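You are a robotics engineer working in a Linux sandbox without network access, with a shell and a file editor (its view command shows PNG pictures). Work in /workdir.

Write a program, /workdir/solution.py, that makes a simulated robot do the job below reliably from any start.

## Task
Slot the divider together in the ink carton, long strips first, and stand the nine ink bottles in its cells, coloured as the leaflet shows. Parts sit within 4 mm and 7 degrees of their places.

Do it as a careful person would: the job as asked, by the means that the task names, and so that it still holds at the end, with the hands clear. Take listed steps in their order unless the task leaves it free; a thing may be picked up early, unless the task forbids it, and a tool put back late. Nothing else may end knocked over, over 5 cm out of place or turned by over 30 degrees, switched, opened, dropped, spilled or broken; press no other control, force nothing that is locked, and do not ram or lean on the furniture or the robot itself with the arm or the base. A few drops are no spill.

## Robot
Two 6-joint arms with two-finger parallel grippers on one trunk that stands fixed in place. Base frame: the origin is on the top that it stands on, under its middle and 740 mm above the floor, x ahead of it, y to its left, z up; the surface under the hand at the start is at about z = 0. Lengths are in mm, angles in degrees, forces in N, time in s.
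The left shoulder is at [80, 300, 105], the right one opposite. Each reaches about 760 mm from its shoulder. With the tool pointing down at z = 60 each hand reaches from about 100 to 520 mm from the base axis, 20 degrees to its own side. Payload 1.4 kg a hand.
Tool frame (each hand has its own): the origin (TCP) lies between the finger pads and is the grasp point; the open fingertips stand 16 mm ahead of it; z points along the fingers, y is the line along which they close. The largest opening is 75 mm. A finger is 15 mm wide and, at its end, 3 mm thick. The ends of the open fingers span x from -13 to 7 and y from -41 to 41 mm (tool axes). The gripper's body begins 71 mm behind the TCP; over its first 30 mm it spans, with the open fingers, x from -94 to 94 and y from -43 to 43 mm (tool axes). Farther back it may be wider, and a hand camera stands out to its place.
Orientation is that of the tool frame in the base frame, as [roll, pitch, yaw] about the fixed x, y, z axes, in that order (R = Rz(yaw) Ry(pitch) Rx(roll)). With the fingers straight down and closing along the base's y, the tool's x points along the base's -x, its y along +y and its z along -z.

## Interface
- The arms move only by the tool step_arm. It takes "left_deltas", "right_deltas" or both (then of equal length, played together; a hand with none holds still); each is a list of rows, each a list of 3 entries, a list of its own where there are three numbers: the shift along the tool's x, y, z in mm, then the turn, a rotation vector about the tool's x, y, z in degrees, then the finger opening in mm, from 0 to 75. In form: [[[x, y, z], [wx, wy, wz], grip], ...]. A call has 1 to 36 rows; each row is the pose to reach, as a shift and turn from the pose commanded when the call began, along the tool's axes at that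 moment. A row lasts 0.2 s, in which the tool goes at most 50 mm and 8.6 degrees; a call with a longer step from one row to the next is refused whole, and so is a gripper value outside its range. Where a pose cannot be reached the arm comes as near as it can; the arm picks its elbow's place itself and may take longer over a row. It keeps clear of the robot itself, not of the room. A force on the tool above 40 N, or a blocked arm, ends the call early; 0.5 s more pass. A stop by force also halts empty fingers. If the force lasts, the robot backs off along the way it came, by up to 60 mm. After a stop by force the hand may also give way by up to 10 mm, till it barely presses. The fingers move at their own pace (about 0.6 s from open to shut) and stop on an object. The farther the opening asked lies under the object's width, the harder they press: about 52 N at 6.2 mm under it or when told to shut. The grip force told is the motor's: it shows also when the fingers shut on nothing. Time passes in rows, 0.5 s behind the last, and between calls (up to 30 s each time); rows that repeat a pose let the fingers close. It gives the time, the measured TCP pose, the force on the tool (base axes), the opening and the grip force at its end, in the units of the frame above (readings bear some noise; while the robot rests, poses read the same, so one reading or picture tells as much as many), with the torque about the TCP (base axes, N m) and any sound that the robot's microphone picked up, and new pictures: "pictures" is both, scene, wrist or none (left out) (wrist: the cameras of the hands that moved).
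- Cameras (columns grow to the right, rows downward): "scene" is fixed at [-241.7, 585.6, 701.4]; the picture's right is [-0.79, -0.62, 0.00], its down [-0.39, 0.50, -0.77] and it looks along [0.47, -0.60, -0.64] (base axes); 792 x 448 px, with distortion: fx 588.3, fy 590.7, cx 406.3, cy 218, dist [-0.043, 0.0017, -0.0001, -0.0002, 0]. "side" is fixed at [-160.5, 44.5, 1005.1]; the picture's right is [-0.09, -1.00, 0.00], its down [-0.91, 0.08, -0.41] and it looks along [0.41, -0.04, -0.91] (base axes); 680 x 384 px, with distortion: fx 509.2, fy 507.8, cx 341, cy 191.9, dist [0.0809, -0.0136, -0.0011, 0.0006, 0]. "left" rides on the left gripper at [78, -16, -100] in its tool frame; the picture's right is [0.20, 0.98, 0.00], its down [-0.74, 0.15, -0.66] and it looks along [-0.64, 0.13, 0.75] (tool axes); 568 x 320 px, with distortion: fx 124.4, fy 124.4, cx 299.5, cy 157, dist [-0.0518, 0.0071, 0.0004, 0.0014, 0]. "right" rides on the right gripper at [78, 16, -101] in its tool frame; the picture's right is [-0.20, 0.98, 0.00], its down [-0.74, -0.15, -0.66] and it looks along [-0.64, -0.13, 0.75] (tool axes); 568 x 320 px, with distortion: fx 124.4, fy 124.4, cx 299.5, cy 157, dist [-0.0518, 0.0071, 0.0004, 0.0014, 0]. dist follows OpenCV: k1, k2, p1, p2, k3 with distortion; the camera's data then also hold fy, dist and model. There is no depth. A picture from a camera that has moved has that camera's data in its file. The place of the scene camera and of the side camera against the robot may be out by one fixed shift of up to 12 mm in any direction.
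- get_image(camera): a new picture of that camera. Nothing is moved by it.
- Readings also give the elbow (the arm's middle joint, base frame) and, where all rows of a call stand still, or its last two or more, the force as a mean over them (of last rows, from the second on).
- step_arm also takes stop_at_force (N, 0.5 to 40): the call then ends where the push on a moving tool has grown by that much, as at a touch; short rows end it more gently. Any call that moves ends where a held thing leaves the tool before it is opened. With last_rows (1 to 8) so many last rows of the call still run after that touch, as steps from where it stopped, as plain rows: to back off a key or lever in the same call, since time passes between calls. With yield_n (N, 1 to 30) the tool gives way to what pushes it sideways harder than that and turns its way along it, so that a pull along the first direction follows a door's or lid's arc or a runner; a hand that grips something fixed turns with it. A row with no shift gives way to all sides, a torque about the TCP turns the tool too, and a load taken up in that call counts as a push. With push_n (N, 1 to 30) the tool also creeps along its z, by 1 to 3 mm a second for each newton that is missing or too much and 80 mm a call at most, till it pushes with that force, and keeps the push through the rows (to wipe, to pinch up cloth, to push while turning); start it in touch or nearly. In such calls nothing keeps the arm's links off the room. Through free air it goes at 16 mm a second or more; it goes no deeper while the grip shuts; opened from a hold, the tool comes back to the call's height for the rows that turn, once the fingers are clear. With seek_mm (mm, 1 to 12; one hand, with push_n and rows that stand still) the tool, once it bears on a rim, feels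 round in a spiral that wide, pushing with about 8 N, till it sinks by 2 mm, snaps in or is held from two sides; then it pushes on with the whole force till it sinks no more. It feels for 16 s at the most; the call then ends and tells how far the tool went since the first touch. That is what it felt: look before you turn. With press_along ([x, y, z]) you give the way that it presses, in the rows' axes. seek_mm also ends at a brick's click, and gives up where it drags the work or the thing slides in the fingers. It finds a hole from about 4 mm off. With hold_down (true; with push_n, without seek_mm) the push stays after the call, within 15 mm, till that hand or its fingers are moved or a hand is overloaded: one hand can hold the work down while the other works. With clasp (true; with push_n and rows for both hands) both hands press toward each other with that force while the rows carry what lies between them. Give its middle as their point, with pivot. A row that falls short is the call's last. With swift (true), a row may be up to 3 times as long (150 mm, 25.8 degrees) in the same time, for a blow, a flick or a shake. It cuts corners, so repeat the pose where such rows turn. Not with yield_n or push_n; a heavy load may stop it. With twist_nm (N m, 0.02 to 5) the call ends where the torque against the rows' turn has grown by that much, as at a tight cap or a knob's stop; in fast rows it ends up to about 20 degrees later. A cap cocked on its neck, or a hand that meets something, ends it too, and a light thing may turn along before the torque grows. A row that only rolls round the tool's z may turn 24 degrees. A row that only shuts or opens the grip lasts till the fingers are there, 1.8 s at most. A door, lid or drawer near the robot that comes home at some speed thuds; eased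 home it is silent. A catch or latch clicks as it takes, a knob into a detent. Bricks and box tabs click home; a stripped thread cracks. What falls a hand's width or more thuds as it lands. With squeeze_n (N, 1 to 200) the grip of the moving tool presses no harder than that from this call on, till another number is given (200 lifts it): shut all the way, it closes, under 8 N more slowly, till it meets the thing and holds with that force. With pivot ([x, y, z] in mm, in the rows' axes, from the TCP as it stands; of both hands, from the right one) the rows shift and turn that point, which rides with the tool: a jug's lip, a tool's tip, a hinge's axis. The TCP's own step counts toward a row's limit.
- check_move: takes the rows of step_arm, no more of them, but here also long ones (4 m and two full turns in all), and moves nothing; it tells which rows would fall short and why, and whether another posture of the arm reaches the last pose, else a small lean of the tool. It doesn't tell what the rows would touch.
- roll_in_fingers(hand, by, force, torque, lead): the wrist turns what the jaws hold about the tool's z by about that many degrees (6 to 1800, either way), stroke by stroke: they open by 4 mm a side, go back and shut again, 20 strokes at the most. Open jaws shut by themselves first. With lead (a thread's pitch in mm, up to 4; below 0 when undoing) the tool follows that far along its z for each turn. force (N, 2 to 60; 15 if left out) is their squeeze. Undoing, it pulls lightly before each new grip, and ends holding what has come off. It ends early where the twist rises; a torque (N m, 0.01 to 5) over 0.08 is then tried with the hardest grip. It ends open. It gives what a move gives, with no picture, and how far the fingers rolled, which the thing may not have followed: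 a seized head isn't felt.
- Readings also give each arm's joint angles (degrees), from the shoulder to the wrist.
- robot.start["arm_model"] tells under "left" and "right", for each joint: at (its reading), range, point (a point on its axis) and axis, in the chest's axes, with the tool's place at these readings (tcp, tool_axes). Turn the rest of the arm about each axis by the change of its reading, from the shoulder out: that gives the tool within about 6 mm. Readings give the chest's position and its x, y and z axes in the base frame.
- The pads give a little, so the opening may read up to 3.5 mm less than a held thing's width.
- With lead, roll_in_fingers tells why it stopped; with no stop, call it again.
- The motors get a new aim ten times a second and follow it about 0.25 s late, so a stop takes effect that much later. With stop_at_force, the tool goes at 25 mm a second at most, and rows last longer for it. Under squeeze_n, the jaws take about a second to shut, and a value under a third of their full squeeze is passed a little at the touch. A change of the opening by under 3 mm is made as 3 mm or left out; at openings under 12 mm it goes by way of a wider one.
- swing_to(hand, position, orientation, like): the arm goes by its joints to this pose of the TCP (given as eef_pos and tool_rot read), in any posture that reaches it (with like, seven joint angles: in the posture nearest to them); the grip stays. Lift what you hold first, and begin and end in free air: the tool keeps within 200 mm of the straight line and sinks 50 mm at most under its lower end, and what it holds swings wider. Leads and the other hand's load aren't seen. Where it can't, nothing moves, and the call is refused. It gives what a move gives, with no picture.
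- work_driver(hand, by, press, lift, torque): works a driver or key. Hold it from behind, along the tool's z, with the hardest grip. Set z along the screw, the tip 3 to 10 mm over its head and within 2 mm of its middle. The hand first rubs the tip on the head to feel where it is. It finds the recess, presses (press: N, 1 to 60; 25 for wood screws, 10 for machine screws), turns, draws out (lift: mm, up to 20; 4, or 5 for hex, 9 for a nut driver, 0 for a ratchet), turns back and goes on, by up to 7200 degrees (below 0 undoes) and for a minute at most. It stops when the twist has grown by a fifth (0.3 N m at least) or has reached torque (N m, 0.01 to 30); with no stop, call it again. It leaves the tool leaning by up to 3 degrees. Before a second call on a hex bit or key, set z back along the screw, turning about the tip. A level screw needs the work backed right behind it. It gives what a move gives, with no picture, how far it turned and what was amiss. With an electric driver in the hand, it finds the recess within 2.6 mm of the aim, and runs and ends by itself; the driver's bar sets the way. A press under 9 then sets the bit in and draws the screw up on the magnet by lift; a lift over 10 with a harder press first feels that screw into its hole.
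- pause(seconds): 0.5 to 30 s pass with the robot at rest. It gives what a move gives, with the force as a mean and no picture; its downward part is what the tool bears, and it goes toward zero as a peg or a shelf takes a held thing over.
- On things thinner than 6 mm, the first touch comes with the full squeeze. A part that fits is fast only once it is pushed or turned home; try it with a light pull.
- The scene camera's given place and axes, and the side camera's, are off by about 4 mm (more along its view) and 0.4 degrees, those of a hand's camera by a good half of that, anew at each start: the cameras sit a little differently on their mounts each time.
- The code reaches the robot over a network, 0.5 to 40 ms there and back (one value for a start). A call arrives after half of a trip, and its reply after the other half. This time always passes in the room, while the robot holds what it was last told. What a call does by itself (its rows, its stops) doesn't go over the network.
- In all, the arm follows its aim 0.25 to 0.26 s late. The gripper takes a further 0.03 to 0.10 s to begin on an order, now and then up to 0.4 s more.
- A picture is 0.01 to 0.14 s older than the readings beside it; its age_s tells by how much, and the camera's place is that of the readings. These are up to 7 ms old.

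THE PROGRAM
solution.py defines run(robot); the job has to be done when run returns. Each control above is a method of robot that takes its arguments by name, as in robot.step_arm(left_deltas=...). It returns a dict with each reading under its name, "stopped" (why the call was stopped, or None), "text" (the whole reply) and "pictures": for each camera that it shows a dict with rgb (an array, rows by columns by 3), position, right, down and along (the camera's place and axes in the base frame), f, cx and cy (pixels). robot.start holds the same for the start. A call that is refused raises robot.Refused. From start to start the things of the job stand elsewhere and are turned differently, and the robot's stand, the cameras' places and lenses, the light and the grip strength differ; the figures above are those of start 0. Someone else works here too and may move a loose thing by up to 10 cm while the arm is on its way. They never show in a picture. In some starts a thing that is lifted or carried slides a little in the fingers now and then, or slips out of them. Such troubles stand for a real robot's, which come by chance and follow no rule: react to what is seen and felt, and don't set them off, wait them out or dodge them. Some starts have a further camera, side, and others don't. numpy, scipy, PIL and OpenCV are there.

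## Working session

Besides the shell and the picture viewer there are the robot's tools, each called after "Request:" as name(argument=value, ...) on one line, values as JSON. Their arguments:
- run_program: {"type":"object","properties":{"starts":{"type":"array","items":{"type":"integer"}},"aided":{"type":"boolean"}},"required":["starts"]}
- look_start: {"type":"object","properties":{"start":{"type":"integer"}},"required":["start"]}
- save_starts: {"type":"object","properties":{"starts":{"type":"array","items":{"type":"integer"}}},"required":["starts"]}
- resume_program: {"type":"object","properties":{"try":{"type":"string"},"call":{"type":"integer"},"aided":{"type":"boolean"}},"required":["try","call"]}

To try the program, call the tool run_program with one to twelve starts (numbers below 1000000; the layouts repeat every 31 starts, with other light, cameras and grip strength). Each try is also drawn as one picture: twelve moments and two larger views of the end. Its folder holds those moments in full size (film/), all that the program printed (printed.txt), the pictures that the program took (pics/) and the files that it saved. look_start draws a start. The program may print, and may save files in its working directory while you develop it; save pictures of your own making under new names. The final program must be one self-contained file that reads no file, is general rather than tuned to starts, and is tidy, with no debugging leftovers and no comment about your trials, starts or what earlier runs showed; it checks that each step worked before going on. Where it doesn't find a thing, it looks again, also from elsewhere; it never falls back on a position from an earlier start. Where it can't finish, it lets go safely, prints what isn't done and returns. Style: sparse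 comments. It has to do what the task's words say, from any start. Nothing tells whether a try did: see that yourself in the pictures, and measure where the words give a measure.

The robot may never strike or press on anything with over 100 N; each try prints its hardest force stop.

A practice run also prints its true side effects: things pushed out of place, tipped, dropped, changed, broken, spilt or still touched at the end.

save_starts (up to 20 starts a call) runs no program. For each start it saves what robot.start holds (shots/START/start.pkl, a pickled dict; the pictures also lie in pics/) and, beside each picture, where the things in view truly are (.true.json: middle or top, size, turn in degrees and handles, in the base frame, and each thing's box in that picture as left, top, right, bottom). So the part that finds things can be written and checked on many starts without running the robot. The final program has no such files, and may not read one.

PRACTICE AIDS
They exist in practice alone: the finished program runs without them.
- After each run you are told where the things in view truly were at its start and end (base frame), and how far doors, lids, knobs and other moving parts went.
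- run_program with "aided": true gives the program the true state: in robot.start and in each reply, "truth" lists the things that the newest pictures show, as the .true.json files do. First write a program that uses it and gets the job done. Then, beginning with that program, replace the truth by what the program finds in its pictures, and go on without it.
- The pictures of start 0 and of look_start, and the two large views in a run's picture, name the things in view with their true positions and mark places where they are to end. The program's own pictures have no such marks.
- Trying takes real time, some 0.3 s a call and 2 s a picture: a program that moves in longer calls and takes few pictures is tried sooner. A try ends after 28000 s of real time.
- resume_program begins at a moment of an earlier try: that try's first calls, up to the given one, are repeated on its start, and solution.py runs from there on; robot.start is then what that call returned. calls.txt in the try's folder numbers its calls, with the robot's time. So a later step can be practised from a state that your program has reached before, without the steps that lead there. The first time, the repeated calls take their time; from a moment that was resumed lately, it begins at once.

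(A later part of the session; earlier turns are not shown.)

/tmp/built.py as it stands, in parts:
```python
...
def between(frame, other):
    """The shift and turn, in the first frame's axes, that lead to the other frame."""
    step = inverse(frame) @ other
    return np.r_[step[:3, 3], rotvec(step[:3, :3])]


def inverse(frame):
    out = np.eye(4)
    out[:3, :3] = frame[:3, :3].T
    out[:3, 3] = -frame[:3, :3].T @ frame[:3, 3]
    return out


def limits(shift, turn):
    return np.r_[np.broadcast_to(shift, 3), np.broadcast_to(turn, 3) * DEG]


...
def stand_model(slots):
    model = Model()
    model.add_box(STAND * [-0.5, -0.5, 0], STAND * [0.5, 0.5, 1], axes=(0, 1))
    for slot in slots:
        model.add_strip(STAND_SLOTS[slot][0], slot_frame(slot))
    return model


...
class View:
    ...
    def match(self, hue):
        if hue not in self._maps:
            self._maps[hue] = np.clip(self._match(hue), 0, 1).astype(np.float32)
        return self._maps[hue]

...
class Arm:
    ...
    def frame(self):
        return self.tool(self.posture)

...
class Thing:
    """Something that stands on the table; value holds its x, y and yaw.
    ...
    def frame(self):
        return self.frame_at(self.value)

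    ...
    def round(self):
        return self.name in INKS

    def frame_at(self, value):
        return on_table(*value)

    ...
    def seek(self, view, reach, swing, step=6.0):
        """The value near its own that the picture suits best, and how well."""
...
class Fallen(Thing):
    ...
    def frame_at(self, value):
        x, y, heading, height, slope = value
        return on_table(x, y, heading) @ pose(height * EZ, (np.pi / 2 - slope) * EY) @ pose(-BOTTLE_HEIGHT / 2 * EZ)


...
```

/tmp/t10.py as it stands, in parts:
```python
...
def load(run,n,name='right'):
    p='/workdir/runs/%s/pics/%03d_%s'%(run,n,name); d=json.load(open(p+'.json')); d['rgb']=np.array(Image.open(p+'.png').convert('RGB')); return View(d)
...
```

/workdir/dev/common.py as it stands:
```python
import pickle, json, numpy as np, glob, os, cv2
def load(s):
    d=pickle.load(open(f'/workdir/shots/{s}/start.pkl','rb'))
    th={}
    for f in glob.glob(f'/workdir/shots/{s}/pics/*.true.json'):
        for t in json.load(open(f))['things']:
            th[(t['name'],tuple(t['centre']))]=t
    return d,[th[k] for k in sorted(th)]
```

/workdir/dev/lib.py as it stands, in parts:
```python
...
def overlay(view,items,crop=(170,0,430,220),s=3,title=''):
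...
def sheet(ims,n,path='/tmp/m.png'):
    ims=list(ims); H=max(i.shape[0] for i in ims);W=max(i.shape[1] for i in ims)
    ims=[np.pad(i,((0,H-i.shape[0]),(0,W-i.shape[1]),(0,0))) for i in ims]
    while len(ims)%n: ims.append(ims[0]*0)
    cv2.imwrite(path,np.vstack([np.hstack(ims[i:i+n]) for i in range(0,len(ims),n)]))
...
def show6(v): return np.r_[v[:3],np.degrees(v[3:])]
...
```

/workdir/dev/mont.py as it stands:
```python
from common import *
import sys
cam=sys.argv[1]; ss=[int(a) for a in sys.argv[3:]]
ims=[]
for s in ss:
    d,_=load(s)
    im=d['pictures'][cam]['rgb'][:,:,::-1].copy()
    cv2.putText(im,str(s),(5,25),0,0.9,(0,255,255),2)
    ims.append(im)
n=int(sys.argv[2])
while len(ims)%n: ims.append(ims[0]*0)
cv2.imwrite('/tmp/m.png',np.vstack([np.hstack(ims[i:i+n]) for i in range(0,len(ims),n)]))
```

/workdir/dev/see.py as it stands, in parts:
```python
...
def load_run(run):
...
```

```bash
cd /workdir/dev; sed -n 300,475p src/07_job.py
```

```text
        view = scene.look(arm)
        if kind:
            if arm.opening < 0.5 * kind.width:
                raise Failed("the %s has slipped out" % kind.name)
            scene.prepare(view)
            guess = inverse(arm.mount) @ self.carried
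            self.tracker = self.tracker or kind.tracker(view, kind, guess)
            frame, match = self.tracker.find(view, guess, apply(inverse(self.carried), 8 * EZ))
            self.last = match, self.carried, frame, view.in_front #DEV
            if match > 0.55:
                self.carried = arm.mount @ frame
            self.firm = match > 0.55 and kind.firm(apply(inverse(self.carried), 8 * EZ))
            view.hand = view.hand + placed(kind.model.solids, inverse(arm.mount) @ self.carried, 2.0)
        return view

    def check(self, thing, leeway, may_be_hidden=False):
        """Measures where the thing stands before the hand; fails if that is not as expected."""
        scene, view = self.scene, self.look()
        if thing.name in INKS:
            scene.observe(view, scene.carton, scene.carton.value, 0.7)
        before = inverse(view.frame) @ thing.frame
        scene.loosen(thing, thing.jitter)
        if not (scene.locate(view, thing, (0, 25) if may_be_hidden else (0, 25, 120)) or may_be_hidden):
            thing.lost = self.stale = True
            if thing.name in INKS:
                scene.forget(thing)
                scene.upset = True
                scene.spot_bottles(view)
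                self.stale = bool(self.missing())
            raise Failed("the %s is no longer there" % thing.name)
        levers = [1, 1, 1, 60, 60, 60 * (thing.name not in INKS)]
        moved = np.linalg.norm(between(before, inverse(view.frame) @ thing.frame) * levers)
        self.out = moved #DEV
        if moved > leeway:
            raise Failed("the %s has moved" % thing.name)
        return view

    # ---- planning

    def plan_lift(self, arm, part, carried, solids):
        kind, frame = part.kind, part.holder.frame
        rocks = kind.rocks if part.holder is self.scene.stand else [(0.0, np.eye(4))]
        seats = [frame @ part.seat @ rock @ pose(turn=turn * EZ) for _, rock in rocks for turn in kind.turns]
        frames, costs = best_columns(arm, seats, kind.pick_heights, carried, kind.wide, kind.load, solids)
        costs += np.repeat([cost for cost, _ in rocks], len(kind.turns))
        if isinstance(part.holder, Fallen):
            # Nothing else may get between the fingers as they shut.
            for opening in np.arange(kind.width + 3, kind.wide - 3, 7.0):
                costs[rate(arm, frames[:, :1], carried, opening, None, solids) == np.inf] = np.inf
        return Lift(costs.min(), part.holder, inverse(frame) @ frames[costs.argmin()], None)

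    def into(self, kind, target):
        """A goal: for an arm and its grasp, the best way down into a seat in the carton."""
        def goal(arm, carried, solids, source):
            carton = self.scene.carton
            hold = carried, kind.ajar, kind.load, solids + carton.bulk() * (source is carton)
            seats = [target @ pose(turn=turn * EZ) for turn in kind.turns]
            frames, costs = best_columns(arm, carton.frame @ seats, kind.place_heights, *hold)
            options = [(costs[k] + cost + 0.15 * entry.way @ self.drift, k, entry)
                       for k in np.flatnonzero(costs < np.inf) for cost, entry in kind.entries(seats[k])]
            if not options:
                return NO_LIFT
            slanted = [[entry.frame(0, kind.lead), entry.frame(-kind.gap, -5)] for _, _, entry in options]
            totals = 0.5 * rate(arm, carton.frame @ np.array(slanted), *hold) + [option[0] for option in options]
            _, k, entry = options[totals.argmin()]
            return Lift(totals.min(), carton, inverse(carton.frame) @ frames[k], entry)
        return goal

    def aside(self, kind, upright, onward):
        """A goal: the best way to set a bottle on the table so that the onward goal can be reached from there."""
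        @functools.cache
        def rests(arm):
            places = self.scene.spots(arm)
            if upright:
                return [standing(kind.ink, place) for place in places]
            return [Fallen(kind.ink, place, np.arctan2(*(arm.points[0, :2] - place)[::-1]) + turn * DEG)
                    for place in places[:5] for turn in (0, -40, 40, -75, 75)]

        @functools.cache
        def next_plan(rest):
            return self.plan(Part((Bottle if upright else BottleByCap)(kind.ink), rest, np.eye(4)), onward)

        def goal(arm, carried, solids, source):
            lifts = [self.plan_lift(arm, Part(kind, rest, np.eye(4)), carried, solids) for rest in rests(arm)]
            lifts = [lift._replace(cost=lift.cost + rank / len(lifts)) for rank, lift in enumerate(lifts)]
            usable = (lift for lift in sorted(lifts, key=lambda lift: lift.cost)
                      if lift.cost < np.inf and next_plan(lift.holder))
            return min(itertools.islice(usable, 2), key=lambda lift: lift.cost + next_plan(lift.holder).cost,
                       default=NO_LIFT)
        return goal

    def into_open(self, kind):
        """A goal: the best straight way along which to drag a fallen bottle to where there is room round it."""
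        bare, spine = functools.cache(self.scene.bare), np.outer([12, 30, 48, 66], EZ)

        def goal(arm, carried, solids, source):
            places, room = bare()
            shifts = places - source.value[:2]
            lengths = np.linalg.norm(shifts, axis=1)
            near = (room > 25) & (lengths > 35) & (lengths < 170) & (places % 20 == 0).all(1)
            if not near.any():
                return NO_LIFT
            ways = np.tile(source.frame, (near.sum(), 6, 1, 1))
            ways[..., :2, 3] += shifts[near, None] * np.linspace(0, 1, 6)[:, None]
            centres = spine @ source.frame[:3, :3].T + ways[..., None, :3, 3]
            gaps = gap_to([solid for solid in solids if solid is not TABLE], centres, [20, 20, 19, 14])
            awkward = abs(np.linalg.norm(places[near] - arm.points[0, :2], axis=1) - 340)
            costs = (rate(arm, ways, carried, kind.wide, None, solids) + lengths[near] / 100 + awkward / 60
                     + 8 * np.exp(-gaps[:, -1] / 25) + 4 * np.exp(-room[near] / 30))
            costs[gaps.min(1) < np.minimum(gaps[:, 0], 3) - 1] = np.inf
            rest = Fallen(kind.ink, places[near][costs.argmin()], *source.value[2:])
            lift = self.plan_lift(arm, Part(kind, rest, np.eye(4)), carried, solids)
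            return lift._replace(cost=lift.cost + costs.min())
        return goal

    def plan(self, part, goal, arms=None):
        """The best arm and grasp that take the part from where it is to the goal; None if there is none."""
        best, least, things = None, np.inf, self.scene.things
        if part.holder.name in INKS:
            self.scene.forget(part.holder)
        for arm in arms or self.scene.arms:
            solids = self.obstacles(arm, part.holder)
            for cost, carried in sorted(part.kind.grasps, key=lambda option: option[0]):
                cost += 0.2 * (arm is not self.arm) + 0.5 * self.tried[arm, carried.tobytes()] ** 2
                pick = cost < least and self.plan_lift(arm, part, carried, solids)
                place = pick and cost + pick.cost < least and goal(arm, carried, solids, part.holder)
                if place and cost + pick.cost + place.cost < least:
                    least = cost + pick.cost + place.cost
                    best = Plan(least, arm, carried, part, pick, place)
        self.scene.things = things
        return best

    def goals(self, kind, target):
        """Where a part may go next, each with the way to hold it: to its seat, or else by way of the table."""
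        seat = self.into(kind, target)
        if isinstance(kind, Strip):
            return [(kind, seat)]
        upright, by_body, to_drag = self.aside(kind, True, seat), BottleByBody(kind.ink), BottleToDrag(kind.ink)
        return [(BottleByCap(kind.ink), upright), (by_body, self.aside(by_body, False, upright)),
                (to_drag, self.into_open(to_drag)), (kind, seat), (kind, upright)]

    def parts(self, kind):
        """The parts that can be taken in this way, the likeliest first."""
        scene = self.scene
        if isinstance(kind, Strip):
            return [Part(kind, scene.stand, slot_frame(slot)) for slot in self.slots[:1] if slot == len(self.strips)]
        upright = type(kind) is Bottle
        bottles = [bottle for bottle in scene.bottles if bottle.name == kind.ink and bottle.round == upright]
        bottles.sort(key=lambda b: np.linalg.norm(b.value[:2] - scene.carton.value[:2]) - 2000 * min(b.score, 0.8))
        return [Part(kind, bottle, np.eye(4)) for bottle in bottles]

    def choose(self, kind, target):
        for way, goal in self.goals(kind, target):
            plans = []
            for part in self.parts(way):
                plans += filter(None, [self.plan(part, goal)])
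                if plans and plans[-1].cost < 4:
                    break
            if plans:
                return min(plans, key=lambda plan: plan.cost)
        self.stale = self.scene.upset = True
        raise Failed("no %s is in sight and in reach" % kind.name)

    def cramped(self):
        """Whether an empty cell lies so near an arm's foot that the hand can hardly get to it."""
        room, arm, cell = self.room(self.scene.carton)
        kind = Bottle(INKS[0])
        costs = (cost + self.into(kind, cell)(arm, carried, [TABLE], None).cost for cost, carried in kind.grasps)
        return room < 160 and all(cost > 3.5 for cost in costs)

    def room(self, carton):
        """The least distance between an arm's foot and an empty cell, with that arm and that cell."""
        return min(((np.linalg.norm((carton.frame @ cell)[:2, 3] - arm.points[0, :2]), arm, cell)
                    for arm in self.scene.arms for cell in CELLS[self.filled:]), key=lambda option: option[0])

    def make_room(self):
```

```bash
cd /workdir/dev; cat wrap.py; cat ptest.py
```

```text
"""Development wrapper: logs what the job does."""
import lib,pickle,time,os,traceback
from lib import *
DROP=[None]; CFG={}; T0=time.time(); N=[0]; MOVES=[]; VIEWS=[]; TRUTH=[None]; FITS=[]
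F=open('trace.txt','w',buffering=1)
def P(*a): print('%4.0f'%(time.time()-T0),*a,file=F)
class Spy:
    def __init__(s,robot,noside=False):
        s._r=robot; s.start=dict(robot.start); s.Refused=robot.Refused; s.n=0
        if noside: s.start['pictures']={k:v for k,v in robot.start['pictures'].items() if k!='side'}
    def __getattr__(s,k):
        f=getattr(s._r,k)
        def g(**kw):
            if k=='step_arm' and DROP[0] is not None:
                key=[x for x in kw if x.endswith('_deltas')][0]; rows=kw[key]
                if DROP[0]<len(rows)*0.2:
                    i=max(int(DROP[0]/0.2),0); DROP[0]=None
                    rows=[[a,b,50.0 if j>=i else c] for j,(a,b,c) in enumerate(rows[:i+2])]
                    f(**{**kw,key:rows}); r=dict(f(**{key:[[[0,0,0],[0,0,0],0.0]]},pictures='none')); s.n+=2; s.reply=r
                    r['stopped']='FORCED: the held thing left the tool'; P('   call',s.n,'STOPPED',r['stopped']); return r
                DROP[0]-=len(rows)*0.2+0.5
            r=f(**kw); s.n+=1; s.reply=r
            if r.get('truth'): TRUTH[0]=r['truth']
            if r.get('stopped'): P('   call',s.n,'STOPPED',r['stopped'])
            for line in r['text'].split('\n'):
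                if 'sound' in line or 'heard' in line: P('   call',s.n,line)
            return r
        return g
def hook(cls,name,after=None,before=None):
    f=getattr(cls,name)
    def g(self,*a,**k):
        if before: before(self,*a,**k)
        try: r=f(self,*a,**k)
        except Failed as e:
            pass
            raise
        if after: after(self,r,*a,**k)
        return r
    setattr(cls,name,g)
def fmt(v): return ' '.join('%.1f'%x for x in v)
def force(arm):
    r=arm.robot.reply; return np.array(r.get(arm.name+'_wrist_force',[0,0,0]))
def after_follow(arm,r,path,pace,learn=False,**k):
    MOVES.append((arm.name,*arm.log,arm.aim.copy(),arm.joints.copy(),arm.posture,arm.lag.copy(),force(arm),pace))
    e=between(arm.tool(arm.log[1]),arm.frame); R=arm.frame[:3,:3]
    P('      go#%d rows %d err %s | %s F %s'%(arm.robot.n,arm.log[4],fmt(R@e[:3]),fmt(np.degrees(arm.posture-arm.log[1])),fmt(force(arm))))
hook(Arm,'follow',after_follow)
hook(Arm,'steer',lambda s,r,goal,carried,tol,**k:P('    steer %.1f'%r,fmt(show6(between(goal,s.frame@carried)))))
hook(Arm,'set_grip',lambda s,r,*a,**k:P('    grip',a,s.opening))
def after_scene_look(sc,view,eye):
    N[0]+=1; view.n=N[0]; VIEWS.append((view.n,view.eye.name,view.rgb.astype(np.uint8),view.focal,view.centre,view.dist,view.frame.copy(),TRUTH[0]))
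hook(Scene,'look',after_scene_look)
def keep(view,tag,model,frame,extra=None):
    FITS.append((view.n,tag,model,frame,list(view.in_front),extra))
def after_look(job,view):
    if job.held and job.tracker is not CFG.get('tracker'):
        CFG['tracker']=job.tracker; DROP[0]=None
        if CFG['rng'].random()<CFG.get('drops' if job.held.width>CARD else 'strip_drops',0) and CFG.get('most',9)>0:
            CFG['most']=CFG.get('most',9)-1; DROP[0]=CFG['rng'].uniform(*CFG.get('when',(1.0,7.0))); P('DROP in %.1f s'%DROP[0])
    if job.held:
        m,c,fr,fro=job.last; d=show6(between(c,job.arm.mount@fr))
        P('  pic %d held %.2f'%(view.n,m),fmt(d),'w',job.arm.opening,'SLID' if abs(d).max()>2.5 or m<0.6 else '')
        front=view.in_front; view.in_front=fro; keep(view,'held',job.held.model,fr,inverse(job.arm.mount)@c); view.in_front=front
    else: keep(view,'none',Model(),np.eye(4)) if 0 else None
hook(Job,'look',after_look)
def after_locate(job,view,thing,*a,**k):
    r=job.out
    f,s=job.scene.last
    rel=fmt(show6(between(thing.frame,job.arm.frame@job.carried)))
    if TRUTH[0] and thing.name=='carton':
        c=[t for t in TRUTH[0] if t['name']=='ink carton']; o=[t for t in TRUTH[0] if 'divider' in t['name'] or 'bottle' in t['name']]
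        if c and o:
            C=on_table(*c[0]['centre'][:2],thing.value[2]+wrapped(c[0]['yaw']*DEG-thing.value[2],np.pi))
            mid=apply(inverse(thing.frame)@job.arm.frame@job.carried,[0,0,39.5*(job.held is not None and job.held.width>CARD)])
            t=min(o,key=lambda t:np.linalg.norm(apply(inverse(C),t['centre'])-mid))
            if job.held: rel+=' | true-est '+fmt(apply(inverse(C),t['centre'])-mid)+' tilt %d'%t['tilt']
            else: rel=' '.join('%s(%s)%d'%(t['name'][0],fmt(apply(inverse(C),t['centre'])),t['tilt']) for t in o if (abs(apply(inverse(C),t['centre']))<90).all() and ('divider' in t['name'] or t['tilt']>2 or t['centre'][2]>44))
    P('  pic %d %s out %.1f sup %.2f n %d surp %.0f at'%(view.n,thing.name,r,f.support,f.count,s),fmt(thing.value*[1,1,1/DEG,1,1/DEG][:len(thing.value)]),'| rel',rel)
    job.scene.prepare(view,thing); keep(view,thing.name,thing.model,f.frame)
hook(Job,'check',after_locate)
def after_plan(job,p,kind,*a):
    c=inverse(p.carried)
    P('PLAN',kind.name.split()[0],type(p.part.kind).__name__[6:],'call',job.scene.robot.n,p.arm.name,'cost %.1f tilt %.0f x %.0f'%(p.cost,np.degrees(np.arctan2(c[0,2],-c[2,2])),c[0,3]),'pick %.0f place %.0f'%(yaw_of(p.pick.frames[0])/DEG,yaw_of(p.place.frames[0])/DEG),*(['way',p.place.entry.way.round(),'angle %.0f'%(p.place.entry.angle/DEG)] if p.place.entry else ['ASIDE',p.place.holder.value.round(1)]),type(p.part.holder).__name__,p.part.holder.value.round(1))
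hook(Job,'choose',after_plan)
hook(Job,'make_room',lambda job,p:p and P('NOTE make room',p.arm.name,'cost %.1f'%p.cost,fmt(job.scene.carton.value),'->',fmt(p.place.holder.value)))
_replan=Job.replan
def replan(job,*a):
    r=_replan(job,*a); P('NOTE replan firm',job.firm,'to',r.holder.name,fmt(r.holder.value)); return r
Job.replan=replan
_firm=Bottle.firm
def firm(k,pinch):
    if CFG.get('loose',0)>0 and type(k) is Bottle and CFG['looks']==1 and CFG['rng'].random()<0.3: CFG['loose']-=1; P('NOTE forced loose'); CFG['is_loose']=True
    CFG['looks']+=1
    return _firm(k,pinch) and not CFG.get('is_loose')
hook(Job,'grip',lambda *a:CFG.update(looks=0,is_loose=False))
Bottle.firm=firm
lib.NOTE=lambda t:P('NOTE',t)
hook(Strip,'astray',lambda k,r,view,frame:P('CHECK',r is not None,'pic',view.n,'%.2f'%zigzag(view,k.span,frame)[0],'off',r))
def after_shows(k,r,view,frame):
    f=fit(view,k.model,frame,np.diag(limits((3,2,4),(1,1,0.01))**2)); P('CHECK',r is not None,'pic',view.n,'%.2f'%f.support,f.count,fmt(between(frame,f.frame)[:3]),'off',r is not None and fmt(r[:2]))
hook(Bottle,'astray',after_shows)
hook(Job,'centre',before=lambda job,k,seat,off:P('NOTE centre',fmt(off)))
def after_survey(job,r,*a):
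    sc=job.scene
    P('SURVEY',sc.carton.value*[1,1,1/DEG],sc.stand.value*[1,1,1/DEG],sc.leaflet[:2,3],[(''.join(c[0] for c in k),round(float(v),1)) for k,v in sc.charts.items()],' '.join('%s%d(%.0f,%.0f%s)%.2f'%(b.name[0],b.votes,*b.value[:2],'' if b.round else ',LYING %.0f'%(b.value[2]/DEG),b.score) for b in sc.bottles))
    if sc.upset:
        T={}
        for v in VIEWS[-len(sc.views):]:
            for t in v[-1] or []:
                if 'bottle' in t['name'] and (t['tilt']>3 or t['centre'][2]>45): T[(t['name'][0],*np.round(t['centre'][:2],-1))]=t
        P('TRUE fallen',*['%s(%s)t%d'%(t['name'][0],fmt(t['centre']),t['tilt']) for t in T.values()])
hook(Job,'survey',after_survey)
def dump(job,*a,**k):
    import copy
    sc=job.scene
    STATES.append((N[0],sc.robot.n,dict(arms=[(a.value,a.mount.copy(),a.joints,a.play) for a in sc.arms],things=[(t.name,t.value,t.score) for t in sc.things],views=[v.n for v in sc.views],cams=[c.value for c in sc.cameras],leaflet=sc.leaflet,slots=list(job.slots),strips=len(job.strips),bottles=len(sc.carton.contents)//2,arm=job.arm and job.arm.name,drift=job.drift.copy())))
STATES=[]
hook(Job,'choose',before=dump)
hook(Job,'depths',lambda job,r,*a:P('    depths',fmt(r)))
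hook(Scene,'fallen',lambda sc,r,view,ink,place:r and P('      fallen? pic',view.n,ink,fmt(r.value*[1,1,1/DEG,1,1/DEG]),'%.2f'%r.score))
hook(Job,'settle',lambda job,r,*a:P('    settled',fmt(r)))
hook(Job,'lower',lambda job,r,*a:P('    lowered to',fmt((job.arm.frame@job.carried)[:3,3])))
_goals=Job.goals
def goals(job,kind,target):
    G=_goals(job,kind,target)
    if CFG.get('drag',0)>0 and len(G)>1 and job.parts(G[2][0]) and not job.held:
        CFG['drag']-=1; return G[2:3]+G
    return G
Job.goals=goals
def report():
    T=TRUTH[0] and [v[-1] for v in VIEWS if v[-1] and any(t['name']=='ink carton' for t in v[-1])]
    if not T: return
    T=T[-1]; c=[t for t in T if t['name']=='ink carton'][0]; C=on_table(*c['centre'][:2],c['yaw']*DEG); out=[]
    for key,places in (('long',[s[:3,3] for s in STRIP_SEATS[:2]]),('short',[s[:3,3] for s in STRIP_SEATS[2:]]),('bottle',[s[:3,3]+39.5*EZ for s in CELLS])):
        e=[(min(np.linalg.norm(apply(inverse(C),t['centre'])-p) for p in places),t['tilt']) for t in T if key in t['name']]
        if e: out.append('%s %d: %.1f mm %d deg'%(key,len(e),*np.max(e,0)))
    print('worst',' | '.join(out)); P('WORST',*out)
def main(robot,body=None,noside=False,**cfg):
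    CFG.update(cfg,rng=np.random.default_rng(int(np.asarray(robot.start['pictures']['scene']['rgb'],int).sum())))
    spy=Spy(robot,noside)
    try: (body or lib.run)(spy)
    except Exception: P(traceback.format_exc()); print(traceback.format_exc().strip().split('\n')[-1][:200])
    finally:
        report()
        pickle.dump(STATES,open('states.pkl','wb')); pickle.dump(MOVES,open('moves.pkl','wb'))
        FITS[:]=[(n,t,(m.__class__.__name__,m.solids[0].hue,getattr(m,'lines',None),[tuple(s) for s in m.solids]),fr,[tuple(s) for s in fs],e) for n,t,m,fr,fs,e in FITS]
        pickle.dump((VIEWS,FITS),open('views.pkl','wb')); P('END'); print('real time %.0f s, %d pictures'%(time.time()-T0,N[0]))
def strips_only(robot,count=4):
    job=Job(robot); scene=job.scene
    try:
        for (size,_),seat in list(zip(STAND_SLOTS,STRIP_SEATS))[:count]:
            job.put(Strip(size),seat); job.strips.append((size,seat)); scene.carton.model=carton_model(job.strips)
    except Stuck as e: print('FAILED',e)
    job.clear_away()
from lib import *
from common import load
import types,time,sys,pickle
leaf=pickle.load(open('leaf.pkl','rb'))
def setup(s):
    d,t=load(s); job=Job(types.SimpleNamespace(start=d)); sc=job.scene
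    c=[x for x in t if x['name']=='ink carton'][0]; sc.carton=Thing('carton',carton_model(),(*c['centre'][:2],c['yaw']*DEG))
    L=[x for x in t if 'long' in x['name']]; Sh=[x for x in t if 'short' in x['name']]
    a=np.mean([x['centre'] for x in L],0); b=np.mean([x['centre'] for x in Sh],0)
    sc.stand=Thing('stand',stand_model(range(4)),(*((a+b)/2)[:2],np.arctan2(*(b-a)[1::-1])-np.pi/2))
    sc.things=[sc.carton,sc.stand]+[Thing(k:=x['name'].split()[0],BOTTLES[k],(*x['centre'][:2],0)) for x in t if 'bottle' in x['name']]
    sc.leaflet=leaf[s%31][0]; job.chart='blue green red green yellow green red green blue'.split()
    return job
def desc(p): return '%s%2.0f%s/%.1f'%(p.arm.name[0],np.degrees(np.arccos(-p.carried[2,2])),'*' if p.place.entry.angle>14*DEG else '',p.cost)
if __name__=='__main__':
  for s in map(int,sys.argv[1:]):
    job=setup(s); sc=job.scene; t0=time.time(); row=[]
    for (size,_),seat in zip(STAND_SLOTS,STRIP_SEATS):
        try: p=job.choose(Strip(size),seat); row.append(desc(p)); job.arm=p.arm
        except Failed: row.append('NONE')
        job.slots.pop(0); sc.stand.model=stand_model(job.slots); job.strips.append((size,seat)); sc.carton.model=carton_model(job.strips)
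    for ink,cell in zip(job.chart,CELLS):
        try: p=job.choose(Bottle(ink),cell); row.append(desc(p)); job.arm=p.arm; sc.things.remove(p.part.holder)
        except Failed: row.append('NONE')
        sc.carton.contents+=placed(BOTTLE_BULK,cell)
    if 'NONE' in row or max(float(r.split('/')[1]) for r in row)>6: print(s,' '.join(row),'%.0fs'%(time.time()-t0),flush=True)
def restore(run,k):
    s=int(run.split('start')[1]); st=pickle.load(open('/workdir/runs/'+run+'/states.pkl','rb'))[k][2]
    job=setup(s%31); sc=job.scene
    for a,(v,m,j,p) in zip(sc.arms,st['arms']): a.value,a.mount,a.joints,a.play=v,m,j,p
    sc.things=[]
    for name,v,score in st['things']:
        t={'carton':sc.carton,'stand':sc.stand}.get(name) or (standing(name,v[:2]) if len(v)==3 else Fallen(name,v[:2],*v[2:])); t.value=v; t.score=score; sc.things.append(t)
    sc.leaflet=st['leaflet']; job.slots=st['slots']; sc.stand.model=stand_model(job.slots)
    job.strips=[(s,f) for (s,_),f in zip(STAND_SLOTS,STRIP_SEATS)][:st['strips']]; sc.carton.model=carton_model(job.strips)
    for c,ink in zip(CELLS[:st['bottles']],job.chart): sc.carton.contents+=[x._replace(hue=ink) for x in placed(BOTTLE_BULK,c)]
    return job
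```

```bash
cd /workdir/dev; ls ../runs/035_start261/pics | grep png | tr '\n' ' '; cat /tmp/mont.py; PYTHONPATH=.:$PYTHONPATH python see.py 035_start261 1 2.2 0,0,568,320 17r
```

```text
000_left.png 000_right.png 000_scene.png 000_side.png 006_scene.png 007_side.png 008_left.png 009_right.png 011_left.png 014_left.png 018_right.png 020_right.png 025_left.png 029_left.png 033_left.png 037_right.png 041_right.png 045_right.png 050_right.png 055_scene.png 056_side.png 057_left.png 058_right.png 060_left.png 062_left.png 066_right.png 068_right.png 073_left.png 076_left.png 080_left.png 084_right.png 087_right.png 091_right.png 095_right.png 099_scene.png 100_side.png 101_left.png 102_right.png 104_left.png 106_left.png 110_right.png 112_right.png 116_right.png 120_scene.png 121_side.png 122_left.png 123_right.png 125_left.png 127_left.png 130_right.png 133_right.png 137_right.png import sys,cv2,numpy as np,glob
run=glob.glob('/workdir/runs/'+sys.argv[1]+'*')[0]; nc=int(sys.argv[2]); sc=float(sys.argv[3]); x0,y0,x1,y1=map(int,sys.argv[4].split(','))
ims=[]
for a in sys.argv[5:]:
    f=glob.glob(run+'/pics/%03d_*.png'%int(a))[0]; im=cv2.imread(f)[y0:y1,x0:x1].astype(np.float32)
    im=np.clip(im*200/np.percentile(im,97),0,255).astype(np.uint8)
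    im=cv2.resize(im,None,fx=sc,fy=sc,interpolation=cv2.INTER_CUBIC); cv2.putText(im,a,(4,16),0,0.6,(0,255,255),2); ims.append(im)
while len(ims)%nc: ims.append(ims[0]*0)
cv2.imwrite('/tmp/m.png',np.vstack([np.hstack(ims[i:i+nc]) for i in range(0,len(ims),nc)]))
```

View /tmp/m.png

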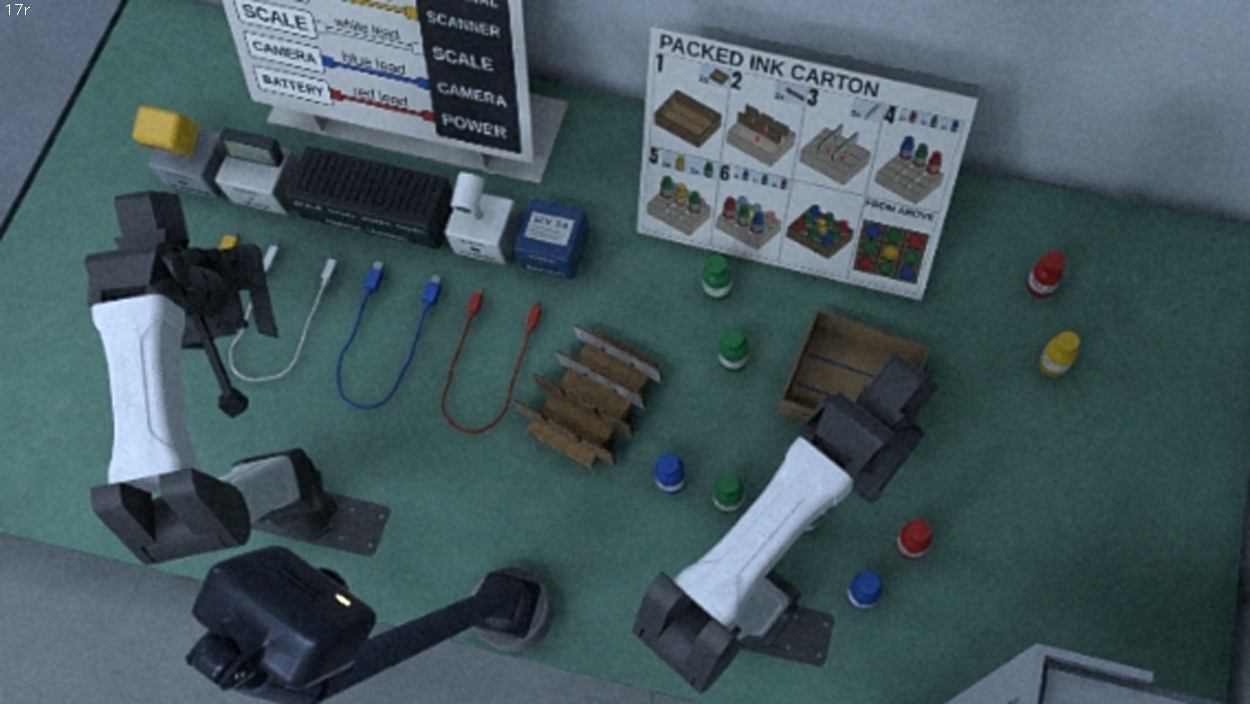

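```bash
cd /workdir/dev; cat > /tmp/a1.py <<'E'
from see import *
views,fits=load_run('035_start261')
for n in (15,30,45):
    v=views[n]; print(n,v.name,v.frame[:3,3].round())
E
PYTHONPATH=.:$PYTHONPATH python /tmp/a1.py; PYTHONPATH=.:$PYTHONPATH python see.py 035_start261 2 1.6 84,0,484,320 15r 30r 45r
```

```text
15 right [205. -87. 228.]
30 right [197. -90. 224.]
45 left [ 69. 220. 251.]
```

View /tmp/m.png

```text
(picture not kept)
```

```bash
cd /workdir/dev; cat src/03_vision.py | sed -n 1,260p
```

```text
# ---------------------------------------------------------------- vision

# Hues as log(R/G) and log(B/G).
HUES = {"table": (-0.38, -0.10), "card": (0.14, -0.26), "pale": (-0.03, 0.0), "line": (-0.5, 0.6),
        "red": (1.2, 0.0), "green": (-0.95, -0.47), "blue": (-0.62, 0.68), "yellow": (0.14, -1.4)}
LUMA = np.array([0.299, 0.587, 0.114])
CHROMA = np.array([[1.0, -0.2], [-1.0, -0.2], [0.0, 0.4]])
Fit = namedtuple("Fit", "frame information support count")


class View:
    """One picture with its lens, its given place and how well each pixel matches each hue."""

    def __init__(self, picture):
        self.rgb = np.asarray(picture["rgb"], np.float32)
        self.focal = np.array([picture["f"], picture.get("fy", picture["f"])])
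        self.centre = np.array([picture["cx"], picture["cy"]]) - 0.5
        self.dist = np.asarray(picture.get("dist", np.zeros(5)), float)
        self.frame = np.eye(4)
        axes = np.array([picture["right"], picture["down"], picture["along"]]).T
        self.frame[:3, :3], self.frame[:3, 3] = Rotation.from_matrix(axes).as_matrix(), picture["position"]
        self.in_front = []
        self._maps = {}
        logs = np.log(cv2.GaussianBlur(self.rgb, (0, 0), 0.8) + 4)
        chroma = logs[..., [0, 2]] - logs[..., [1]]
        table = np.linalg.norm(chroma - HUES["table"], axis=-1) < 0.17
        self.cast, self.level = np.zeros(2), np.median(logs)
        if table.mean() > 0.03:
            self.cast, self.level = np.median(chroma[table], 0) - HUES["table"], np.median(logs[table])
        self.chroma, self.light = (chroma - self.cast).astype(np.float32), logs.mean(-1)

    def match(self, hue):
        if hue not in self._maps:
            self._maps[hue] = np.clip(self._match(hue), 0, 1).astype(np.float32)
        return self._maps[hue]

    def _match(self, hue):
        a, b = self.chroma[..., 0], self.chroma[..., 1]
        if hue.startswith("not "):
            return 1 - self.match(hue[4:])
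        if hue == "line":
            return (b - a + 0.3) / 0.4
        if hue == "paper":
            return self.match("pale") * np.clip((self.light - self.level) / 0.35, 0, 1)
        if hue == "print":
            return 1 - self.match("paper") - self.match("table")
        if hue == "ink":
            return np.max([self.match(ink) for ink in INKS], 0)
        aim = np.array(HUES[hue])
        if hue in INKS:
            base = np.array(HUES["table" if hue == "green" else "card" if hue == "yellow" else "pale"])
            way = aim - base
            along = ((a - base[0]) * way[0] + (b - base[1]) * way[1]) / (way @ way)
            across = abs((a - base[0]) * way[1] - (b - base[1]) * way[0]) / (way @ way)
            return np.clip((along - 0.25) / 0.3, 0, 1) * np.clip(2 - across / np.maximum(0.28 * along, 0.01), 0, 1)
        if hue == "card":
            a, b = a - np.clip(a - aim[0], 0, 0.15), b - np.clip(b - aim[1], -0.25, 0)
        return 1.7 - np.hypot(a - aim[0], b - aim[1]) / 0.13

    def project(self, points):
        """Pixels of points given in the camera's frame; far off for those that it cannot see."""
        depth = points[..., 2]
        x, y = points[..., 0] / np.maximum(depth, 1e-3), points[..., 1] / np.maximum(depth, 1e-3)
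        k1, k2, p1, p2, k3 = self.dist
        limit = 1.5 * np.sum((np.array(self.rgb.shape[1::-1]) * 0.6 / self.focal) ** 2)
        r = np.minimum(x * x + y * y, limit)
        gain = 1 + r * (k1 + r * (k2 + r * k3))
        pixels = np.stack([x * gain + 2 * p1 * x * y + p2 * (r + 2 * x * x),
                           y * gain + p1 * (r + 2 * y * y) + 2 * p2 * x * y], -1) * self.focal + self.centre
        return np.where((r < limit)[..., None], pixels, -1e4)

    def inside(self, pixels, margin=0):
        height, width = self.rgb.shape[:2]
        return ((pixels >= margin) & (pixels <= np.array([width, height]) - 1 - margin)).all(-1)

    def read(self, image, pixels):
        flat = pixels.reshape(-1, 2).astype(np.float32)
        padded = np.zeros((-(-len(flat) // 1024) * 1024 + 1024, 2), np.float32)
        padded[:len(flat)] = flat
        out = cv2.remap(image, padded.reshape(-1, 1024, 2), None, cv2.INTER_LINEAR)
        return out.reshape((-1,) + image.shape[2:])[:len(flat)].reshape(pixels.shape[:-1] + image.shape[2:])

    def visible(self, points):
        """Whether points in the camera's frame are in the picture and clear of known things in front."""
        return self.inside(self.project(points), 1) & (cast(np.zeros(3), points, self.in_front)[0] > 1)


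def swatches(model, eye, fineness=18):
    """Points on and just round a model as the eye sees it, grouped by the hue that they should show."""
    anchors = model.edges(eye).points
    middle = (anchors.min(0) + anchors.max(0)) / 2
    radius = np.linalg.norm(anchors - middle, axis=1).max() * 1.15 + 10
    forward = unit(middle - eye)
    across = unit(np.cross(forward, [0.6, 0.8, 0.0] if abs(forward[2]) > 0.9 else EZ))
    steps = grid(*[np.linspace(-radius, radius, 2 * fineness)] * 2)
    rays = middle - eye + steps[:, :1] * across + steps[:, 1:] * np.cross(forward, across)
    length, which, _ = cast(eye, rays, model.solids)
    halo = cast(eye, rays, placed(model.solids, np.eye(4), 10.0))[0]
    rim = (which < 0) & np.isfinite(halo)
    groups = {"not " + model.solids[0].hue: eye + rays[rim] * halo[rim, None]}
    hues = np.array([s.hue for s in model.solids] + [""])[which]
    for hue in sorted(set(hues) - {""}):
        groups[hue] = eye + rays[hues == hue] * length[hues == hue, None]
    stripes = anchors[model.edges(eye).kinds == STRIPE]
    stripes = stripes[cast(eye, stripes - eye, model.solids)[0] > 0.995]
    if len(stripes) > 20:
        groups["line"] = stripes[::2]
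    return groups


def scores(view, groups, frame, shifts):
    """Mean match of the groups for each shift along the table; hidden points count as unsure."""
    to_camera = inverse(view.frame)
    moves = (np.c_[shifts, np.zeros(len(shifts))] @ to_camera[:3, :3].T).astype(np.float32)
    total, weight = np.zeros(len(shifts)), 0.0
    for hue, points in groups.items():
        points = apply(to_camera @ frame, points).astype(np.float32)
        share = 0.4 if hue in ("line", "pale") else 1.0
        clear = cast(np.zeros(3), points, view.in_front)[0] > 1
        pixels = view.project(points[clear] + moves[:, None])
        inside = view.inside(pixels)
        unsure = 0.3 * (len(points) - inside.sum(1)) + 1e-3
        matched = (view.read(view.match(hue), pixels) * inside).sum(1)
        total += share * (matched + 0.4 * unsure) / (inside.sum(1) + unsure)
        weight += share
    return total / weight


def search(view, sample, guess, reach, swing, step):
    """The best x, y and yaw for a thing on the table near a guess; sample(eye) gives its swatches."""
    (x, y, yaw), best, turn = guess, 0.0, 10 * DEG
    for _ in range(3):
        count = np.ceil(np.broadcast_to(reach, 2) / step)
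        shifts = grid(*[np.arange(-n, n + 1) * step for n in count])
        options = []
        for angle in yaw + np.arange(-round(swing / turn), round(swing / turn) + 1) * turn:
            trial = on_table(x, y, angle)
            score = scores(view, sample(apply(inverse(trial), view.frame[:3, 3])), trial, shifts)
            options.append((score.max(), angle, *(shifts[score.argmax()] + [x, y])))
        best, yaw, x, y = max(options)
        reach, step, swing, turn = step * 1.2, step / 2.5, min(swing, turn * 0.8), turn / 2.5
    return np.array([x, y, yaw]), best


def blobs(view, hue, z, size, least, most):
    """Places over the table, at height z, where a hue fills a patch of the given size."""
    xs, ys = np.arange(-120, 740, 5.0), np.arange(-860, 620, 5.0)
    points = np.c_[grid(xs, ys), np.full(len(xs) * len(ys), z)]
    plan = view.read(view.match(hue), view.project(apply(inverse(view.frame), points))).reshape(len(xs), len(ys))
    plan = cv2.GaussianBlur(plan, (0, 0), size / 15)
    peaks = np.flatnonzero((plan == maximum_filter(plan, int(size / 5) + 3)) & (plan > least))
    return points[peaks[np.argsort(-plan.flat[peaks])[:most]], :2]


Marks = namedtuple("Marks", "points pixels normals strides kinds hues scales")


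def sort_edges(view, model, frame):
    """The model's edge points that show, each with its kind and its normal in the picture.

    An outline parts its owner's hue from another one, and its normal points away from the owner.
    """
    eye = inverse(frame)[:3, 3]
    points, tangents, spans, kinds, owners = model.edges(eye)
    seen = apply(frame, points)
    pixels = view.project(seen)
    sideways = unit(np.cross(points - eye, tangents))
    along = view.project(apply(frame, points + tangents)) - pixels
    normals = unit(along)[:, ::-1] * [-1, 1]
    scale = np.sum((view.project(apply(frame, points + sideways)) - pixels) * normals, -1)
    scale = np.where(abs(scale) < 1e-3, 1e-3, scale)
    probes = points[:, None] + (sideways / scale[:, None])[:, None] * np.array([-2.2, -0.5, 0.5, 2.2])[:, None]
    which = cast(eye, probes - eye, model.solids)[1]
    names = np.array([s.hue for s in model.solids] + [""])
    hues, own = names[owners], names[which] == names[owners][:, None]
    outline = (own[:, 1] != own[:, 2]) & (own[:, 0] == own[:, 1]) & (own[:, 2] == own[:, 3])
    keep = np.choose(kinds, [outline, own.all(1), np.linalg.norm(along, axis=1) > 0.45,
                             (which == owners[:, None]).all(1)])
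    keep &= (cast(eye, points - eye, model.solids)[0] > 0.992) & view.visible(seen) & view.inside(pixels, 3)
    normals = np.where(((kinds == BRINK) | own[:, 2])[:, None], -normals, normals)
    strides = unit(along) * np.clip(np.linalg.norm(along, axis=1) * spans, 1.0, 11.0)[:, None]
    return Marks(*[a[keep] for a in (points, pixels, normals, strides, kinds, hues, abs(scale))])


def find_edges(view, marks, reach):
    """How far along its normal each edge truly lies, in pixels, and the weight of that finding."""
    steps = np.arange(-reach - 5, reach + 5.01, 0.5)
    ramp = np.linspace(-1, 1, 15)
    trend = np.linalg.qr(np.vander(ramp, 3))[0]
    places = (marks.pixels[:, None, None] + steps[:, None, None] * marks.normals[:, None, None]
              + ramp[:, None] * marks.strides[:, None, None])
    patch = view.read(view.rgb, places) / np.exp(view.level)
    response, gate = np.zeros((len(places), len(steps))), np.ones((len(places), len(steps)))

    def smoothed(values, sigma, shift=0.0):
        kernel = np.exp(-0.5 * ((steps[:, None] + shift - steps) / sigma) ** 2)
        return np.einsum("ts,ns...->nt...", kernel / kernel.sum(1, keepdims=True), values)

    # The cameras blur colour more than brightness, so each edge is placed by one of the two alone.
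    light, tint = patch @ LUMA, patch.mean(2) @ CHROMA
    darkening = -np.gradient(smoothed(light.mean(2), 0.5), 0.5, axis=1)
    way = unit(smoothed(tint, 1.0, 3.0) - smoothed(tint, 1.0, -3.0))
    change = np.sum(np.gradient(smoothed(tint, 1.0), 0.5, axis=1) * way, -1)
    for hue in set(marks.hues):
        rows = np.flatnonzero((marks.hues == hue) & (marks.kinds <= BRINK))
        if not len(rows):
            continue
        match = view.read(view.match(hue), places[rows]).mean(2) if hue else np.ones((len(rows), len(steps)))
        inner, outer = smoothed(match, 0.7, -2.5), smoothed(match, 0.7, 2.5)
        outline = marks.kinds[rows, None] == OUTLINE
        response[rows] = np.where(outline & (hue != "pale"), change[rows] / 0.04, darkening[rows] / 0.09)
        gate[rows] = np.clip(np.where(outline, inner - outer, smoothed(match, 0.7, 1.0)) * 2.5, 0, 1)
    rows = marks.kinds == STRIPE
    blue = patch[rows].mean(2) @ [-1, 0, 1]
    response[rows] = (smoothed(blue, 0.7) - np.maximum(smoothed(blue, 0.7, -3), smoothed(blue, 0.7, 3)) * (reach > 3)
                      - smoothed(blue, 3.0) * (reach <= 3)) / 0.2
    for row in np.flatnonzero(marks.kinds == FLUTES):
        shades = np.log(light[row] + 0.25)
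        ripple = (shades - shades @ trend @ trend.T).var(1)
        energy = np.sqrt(smoothed(ripple[None], max(marks.scales[row] * 1.2, 0.8))[0])
        response[row] = (energy - np.percentile(energy, 25)) / 0.07
    window = np.exp(-0.5 * (steps / (1.5 * reach)) ** 2) * (abs(steps) <= reach)
    peak, rows = (response * gate * window).argmax(1).clip(3, len(steps) - 4), np.arange(len(places))
    strength = (response * gate)[rows, peak]
    peak += np.stack([response[rows, peak + k] for k in range(-2, 3)]).argmax(0) - 2
    left, top, right = (response[rows, peak + k] for k in (-1, 0, 1))
    offsets = steps[peak] + 0.25 * np.clip((left - right) / np.minimum(left + right - 2 * top, -1e-6), -2, 2)
    found = (strength > 0.22) & (top >= np.maximum(left, right)) & (abs(offsets) < reach)
    return offsets, np.clip(strength, 0, 1) ** 2 * found * np.array([1.0, 1.0, 0.5, 2.0])[marks.kinds]


def fit(view, model, guess, spread, start=None, reaches=(7, 5, 3, 2, 1.5, 1.5)):
    """Refines a thing's frame, as the camera has it, by the edges in the picture.

    spread is the covariance of the guess, in the thing's axes.
    """
    prior, frame = np.linalg.inv(spread), guess if start is None else start
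    information, support, count = np.zeros((6, 6)), 0.0, 0
    probe = np.diag([0.1] * 3 + [0.001] * 3)
    for reach in reaches:
        marks = sort_edges(view, model, frame)
        if len(marks.points) < 8:
            return Fit(frame, np.zeros((6, 6)), 0.0, 0)
        offsets, weights = find_edges(view, marks, reach)
        slopes = np.stack([np.sum((view.project(apply(nudged(frame, d), marks.points)) - marks.pixels)
                                  * marks.normals, -1) / d.sum() for d in probe], -1)
        step, away = np.zeros(6), between(guess, frame)
        for tolerance in np.array([3, 2, 1.5, 1, 1, 1]) * max(reach / 4, 0.5):
            trust = weights / (1 + ((offsets - slopes @ step) / tolerance) ** 2) ** 2 / max(reach / 3, 0.5) ** 2
            information = slopes.T @ (slopes * trust[:, None])
            step = np.linalg.solve(information + prior, slopes.T @ (trust * offsets) - prior @ away)
        frame = nudged(frame, step)
        good = (weights > 0) & (abs(offsets - slopes @ step) < 0.8)
        support, count = np.average(good, weights=np.array([1.0, 0.001, 0.3, 1.0])[marks.kinds]), int(good.sum())
    return Fit(frame, information, support, count)


def shades(view, points):
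    """Brightness along rows of points in the camera's frame, less its slow changes."""
```

```bash
cd /workdir/dev; cat > /tmp/a1.py <<'E'
from see import *
views,fits=load_run('035_start261')
st=pickle.load(open('/workdir/runs/035_start261/states.pkl','rb'))
print(st[0][2]['arms'][1][0]/DEG, st[0][2]['arms'][1][1][:3,3], st[0][2]['cams'])
ims=[]
for n in (15,):
    v=views[n]; print(n,v.name,v.frame[:3,3].round(),v.cast,v.level)
    t=Thing('stand',stand_model(range(4)),(315.2,-16.4,-106.3*DEG))
    for reach in (0,25,120):
        start,score=t.seek(v,reach,reach/3*DEG) if reach else (t.value,1)
        g=inverse(v.frame)@t.frame_at(start)
        f=fit(v,t.model,g,np.diag(limits(10,3)**2))
        print(reach,start*[1,1,1/DEG],score,f.support,f.count,show6(between(inverse(v.frame)@t.frame,f.frame)))
        ims.append(overlay(v,[(t.model,g)],(150,20,350,170),3,str(reach)))
        ims.append(overlay(v,[(t.model,f.frame)],(150,20,350,170),3,str(reach)+'f'))
    sheet(ims,2)
    import cv2
    cv2.imwrite('/tmp/m2.png',cv2.resize(np.hstack([v.match(h)[20:170,150:350] for h in ('card','pale','table')])*255,None,fx=2,fy=2))
    print(v.chroma[100,280],v.chroma[110,215],v.chroma[60,400])
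E
PYTHONPATH=.:$PYTHONPATH python /tmp/a1.py
```

```text
[-0.22 -0.9   0.55 -2.79  0.27  1.34] [  78.8    18.44 -103.99] [array([-2.8 , -2.33,  0.26,  0.  , -0.  ,  0.  ]), array([-4.54,  2.44,  5.64,  0.  , -0.  ,  0.  ])]
15 right [205. -87. 228.] [0. 0.] 4.3091497
0 [ 315.2  -16.4 -106.3] 1 0.3180966654177595 143 [-4.6  -1.24  4.74 -1.12  0.65  0.23]
25 [ 286.16  -11.36 -117.9 ] 0.5166561025916131 0.06220095693779905 24 [  3.47 -29.16  -0.03   0.01   1.43 -12.61]
120 [ 232.16    6.16 -106.3 ] 0.5704971363838842 0.2031478770131771 80 [  8.   -89.76   7.19  -1.91   0.69   0.4 ]
[-0.03 -0.14] [-0.25  0.12] [-0.51  0.08][ WARN:0@2.771] global loadsave.cpp:1063 imwrite_ Unsupported depth image for selected encoder is fallbacked to CV_8U.
```

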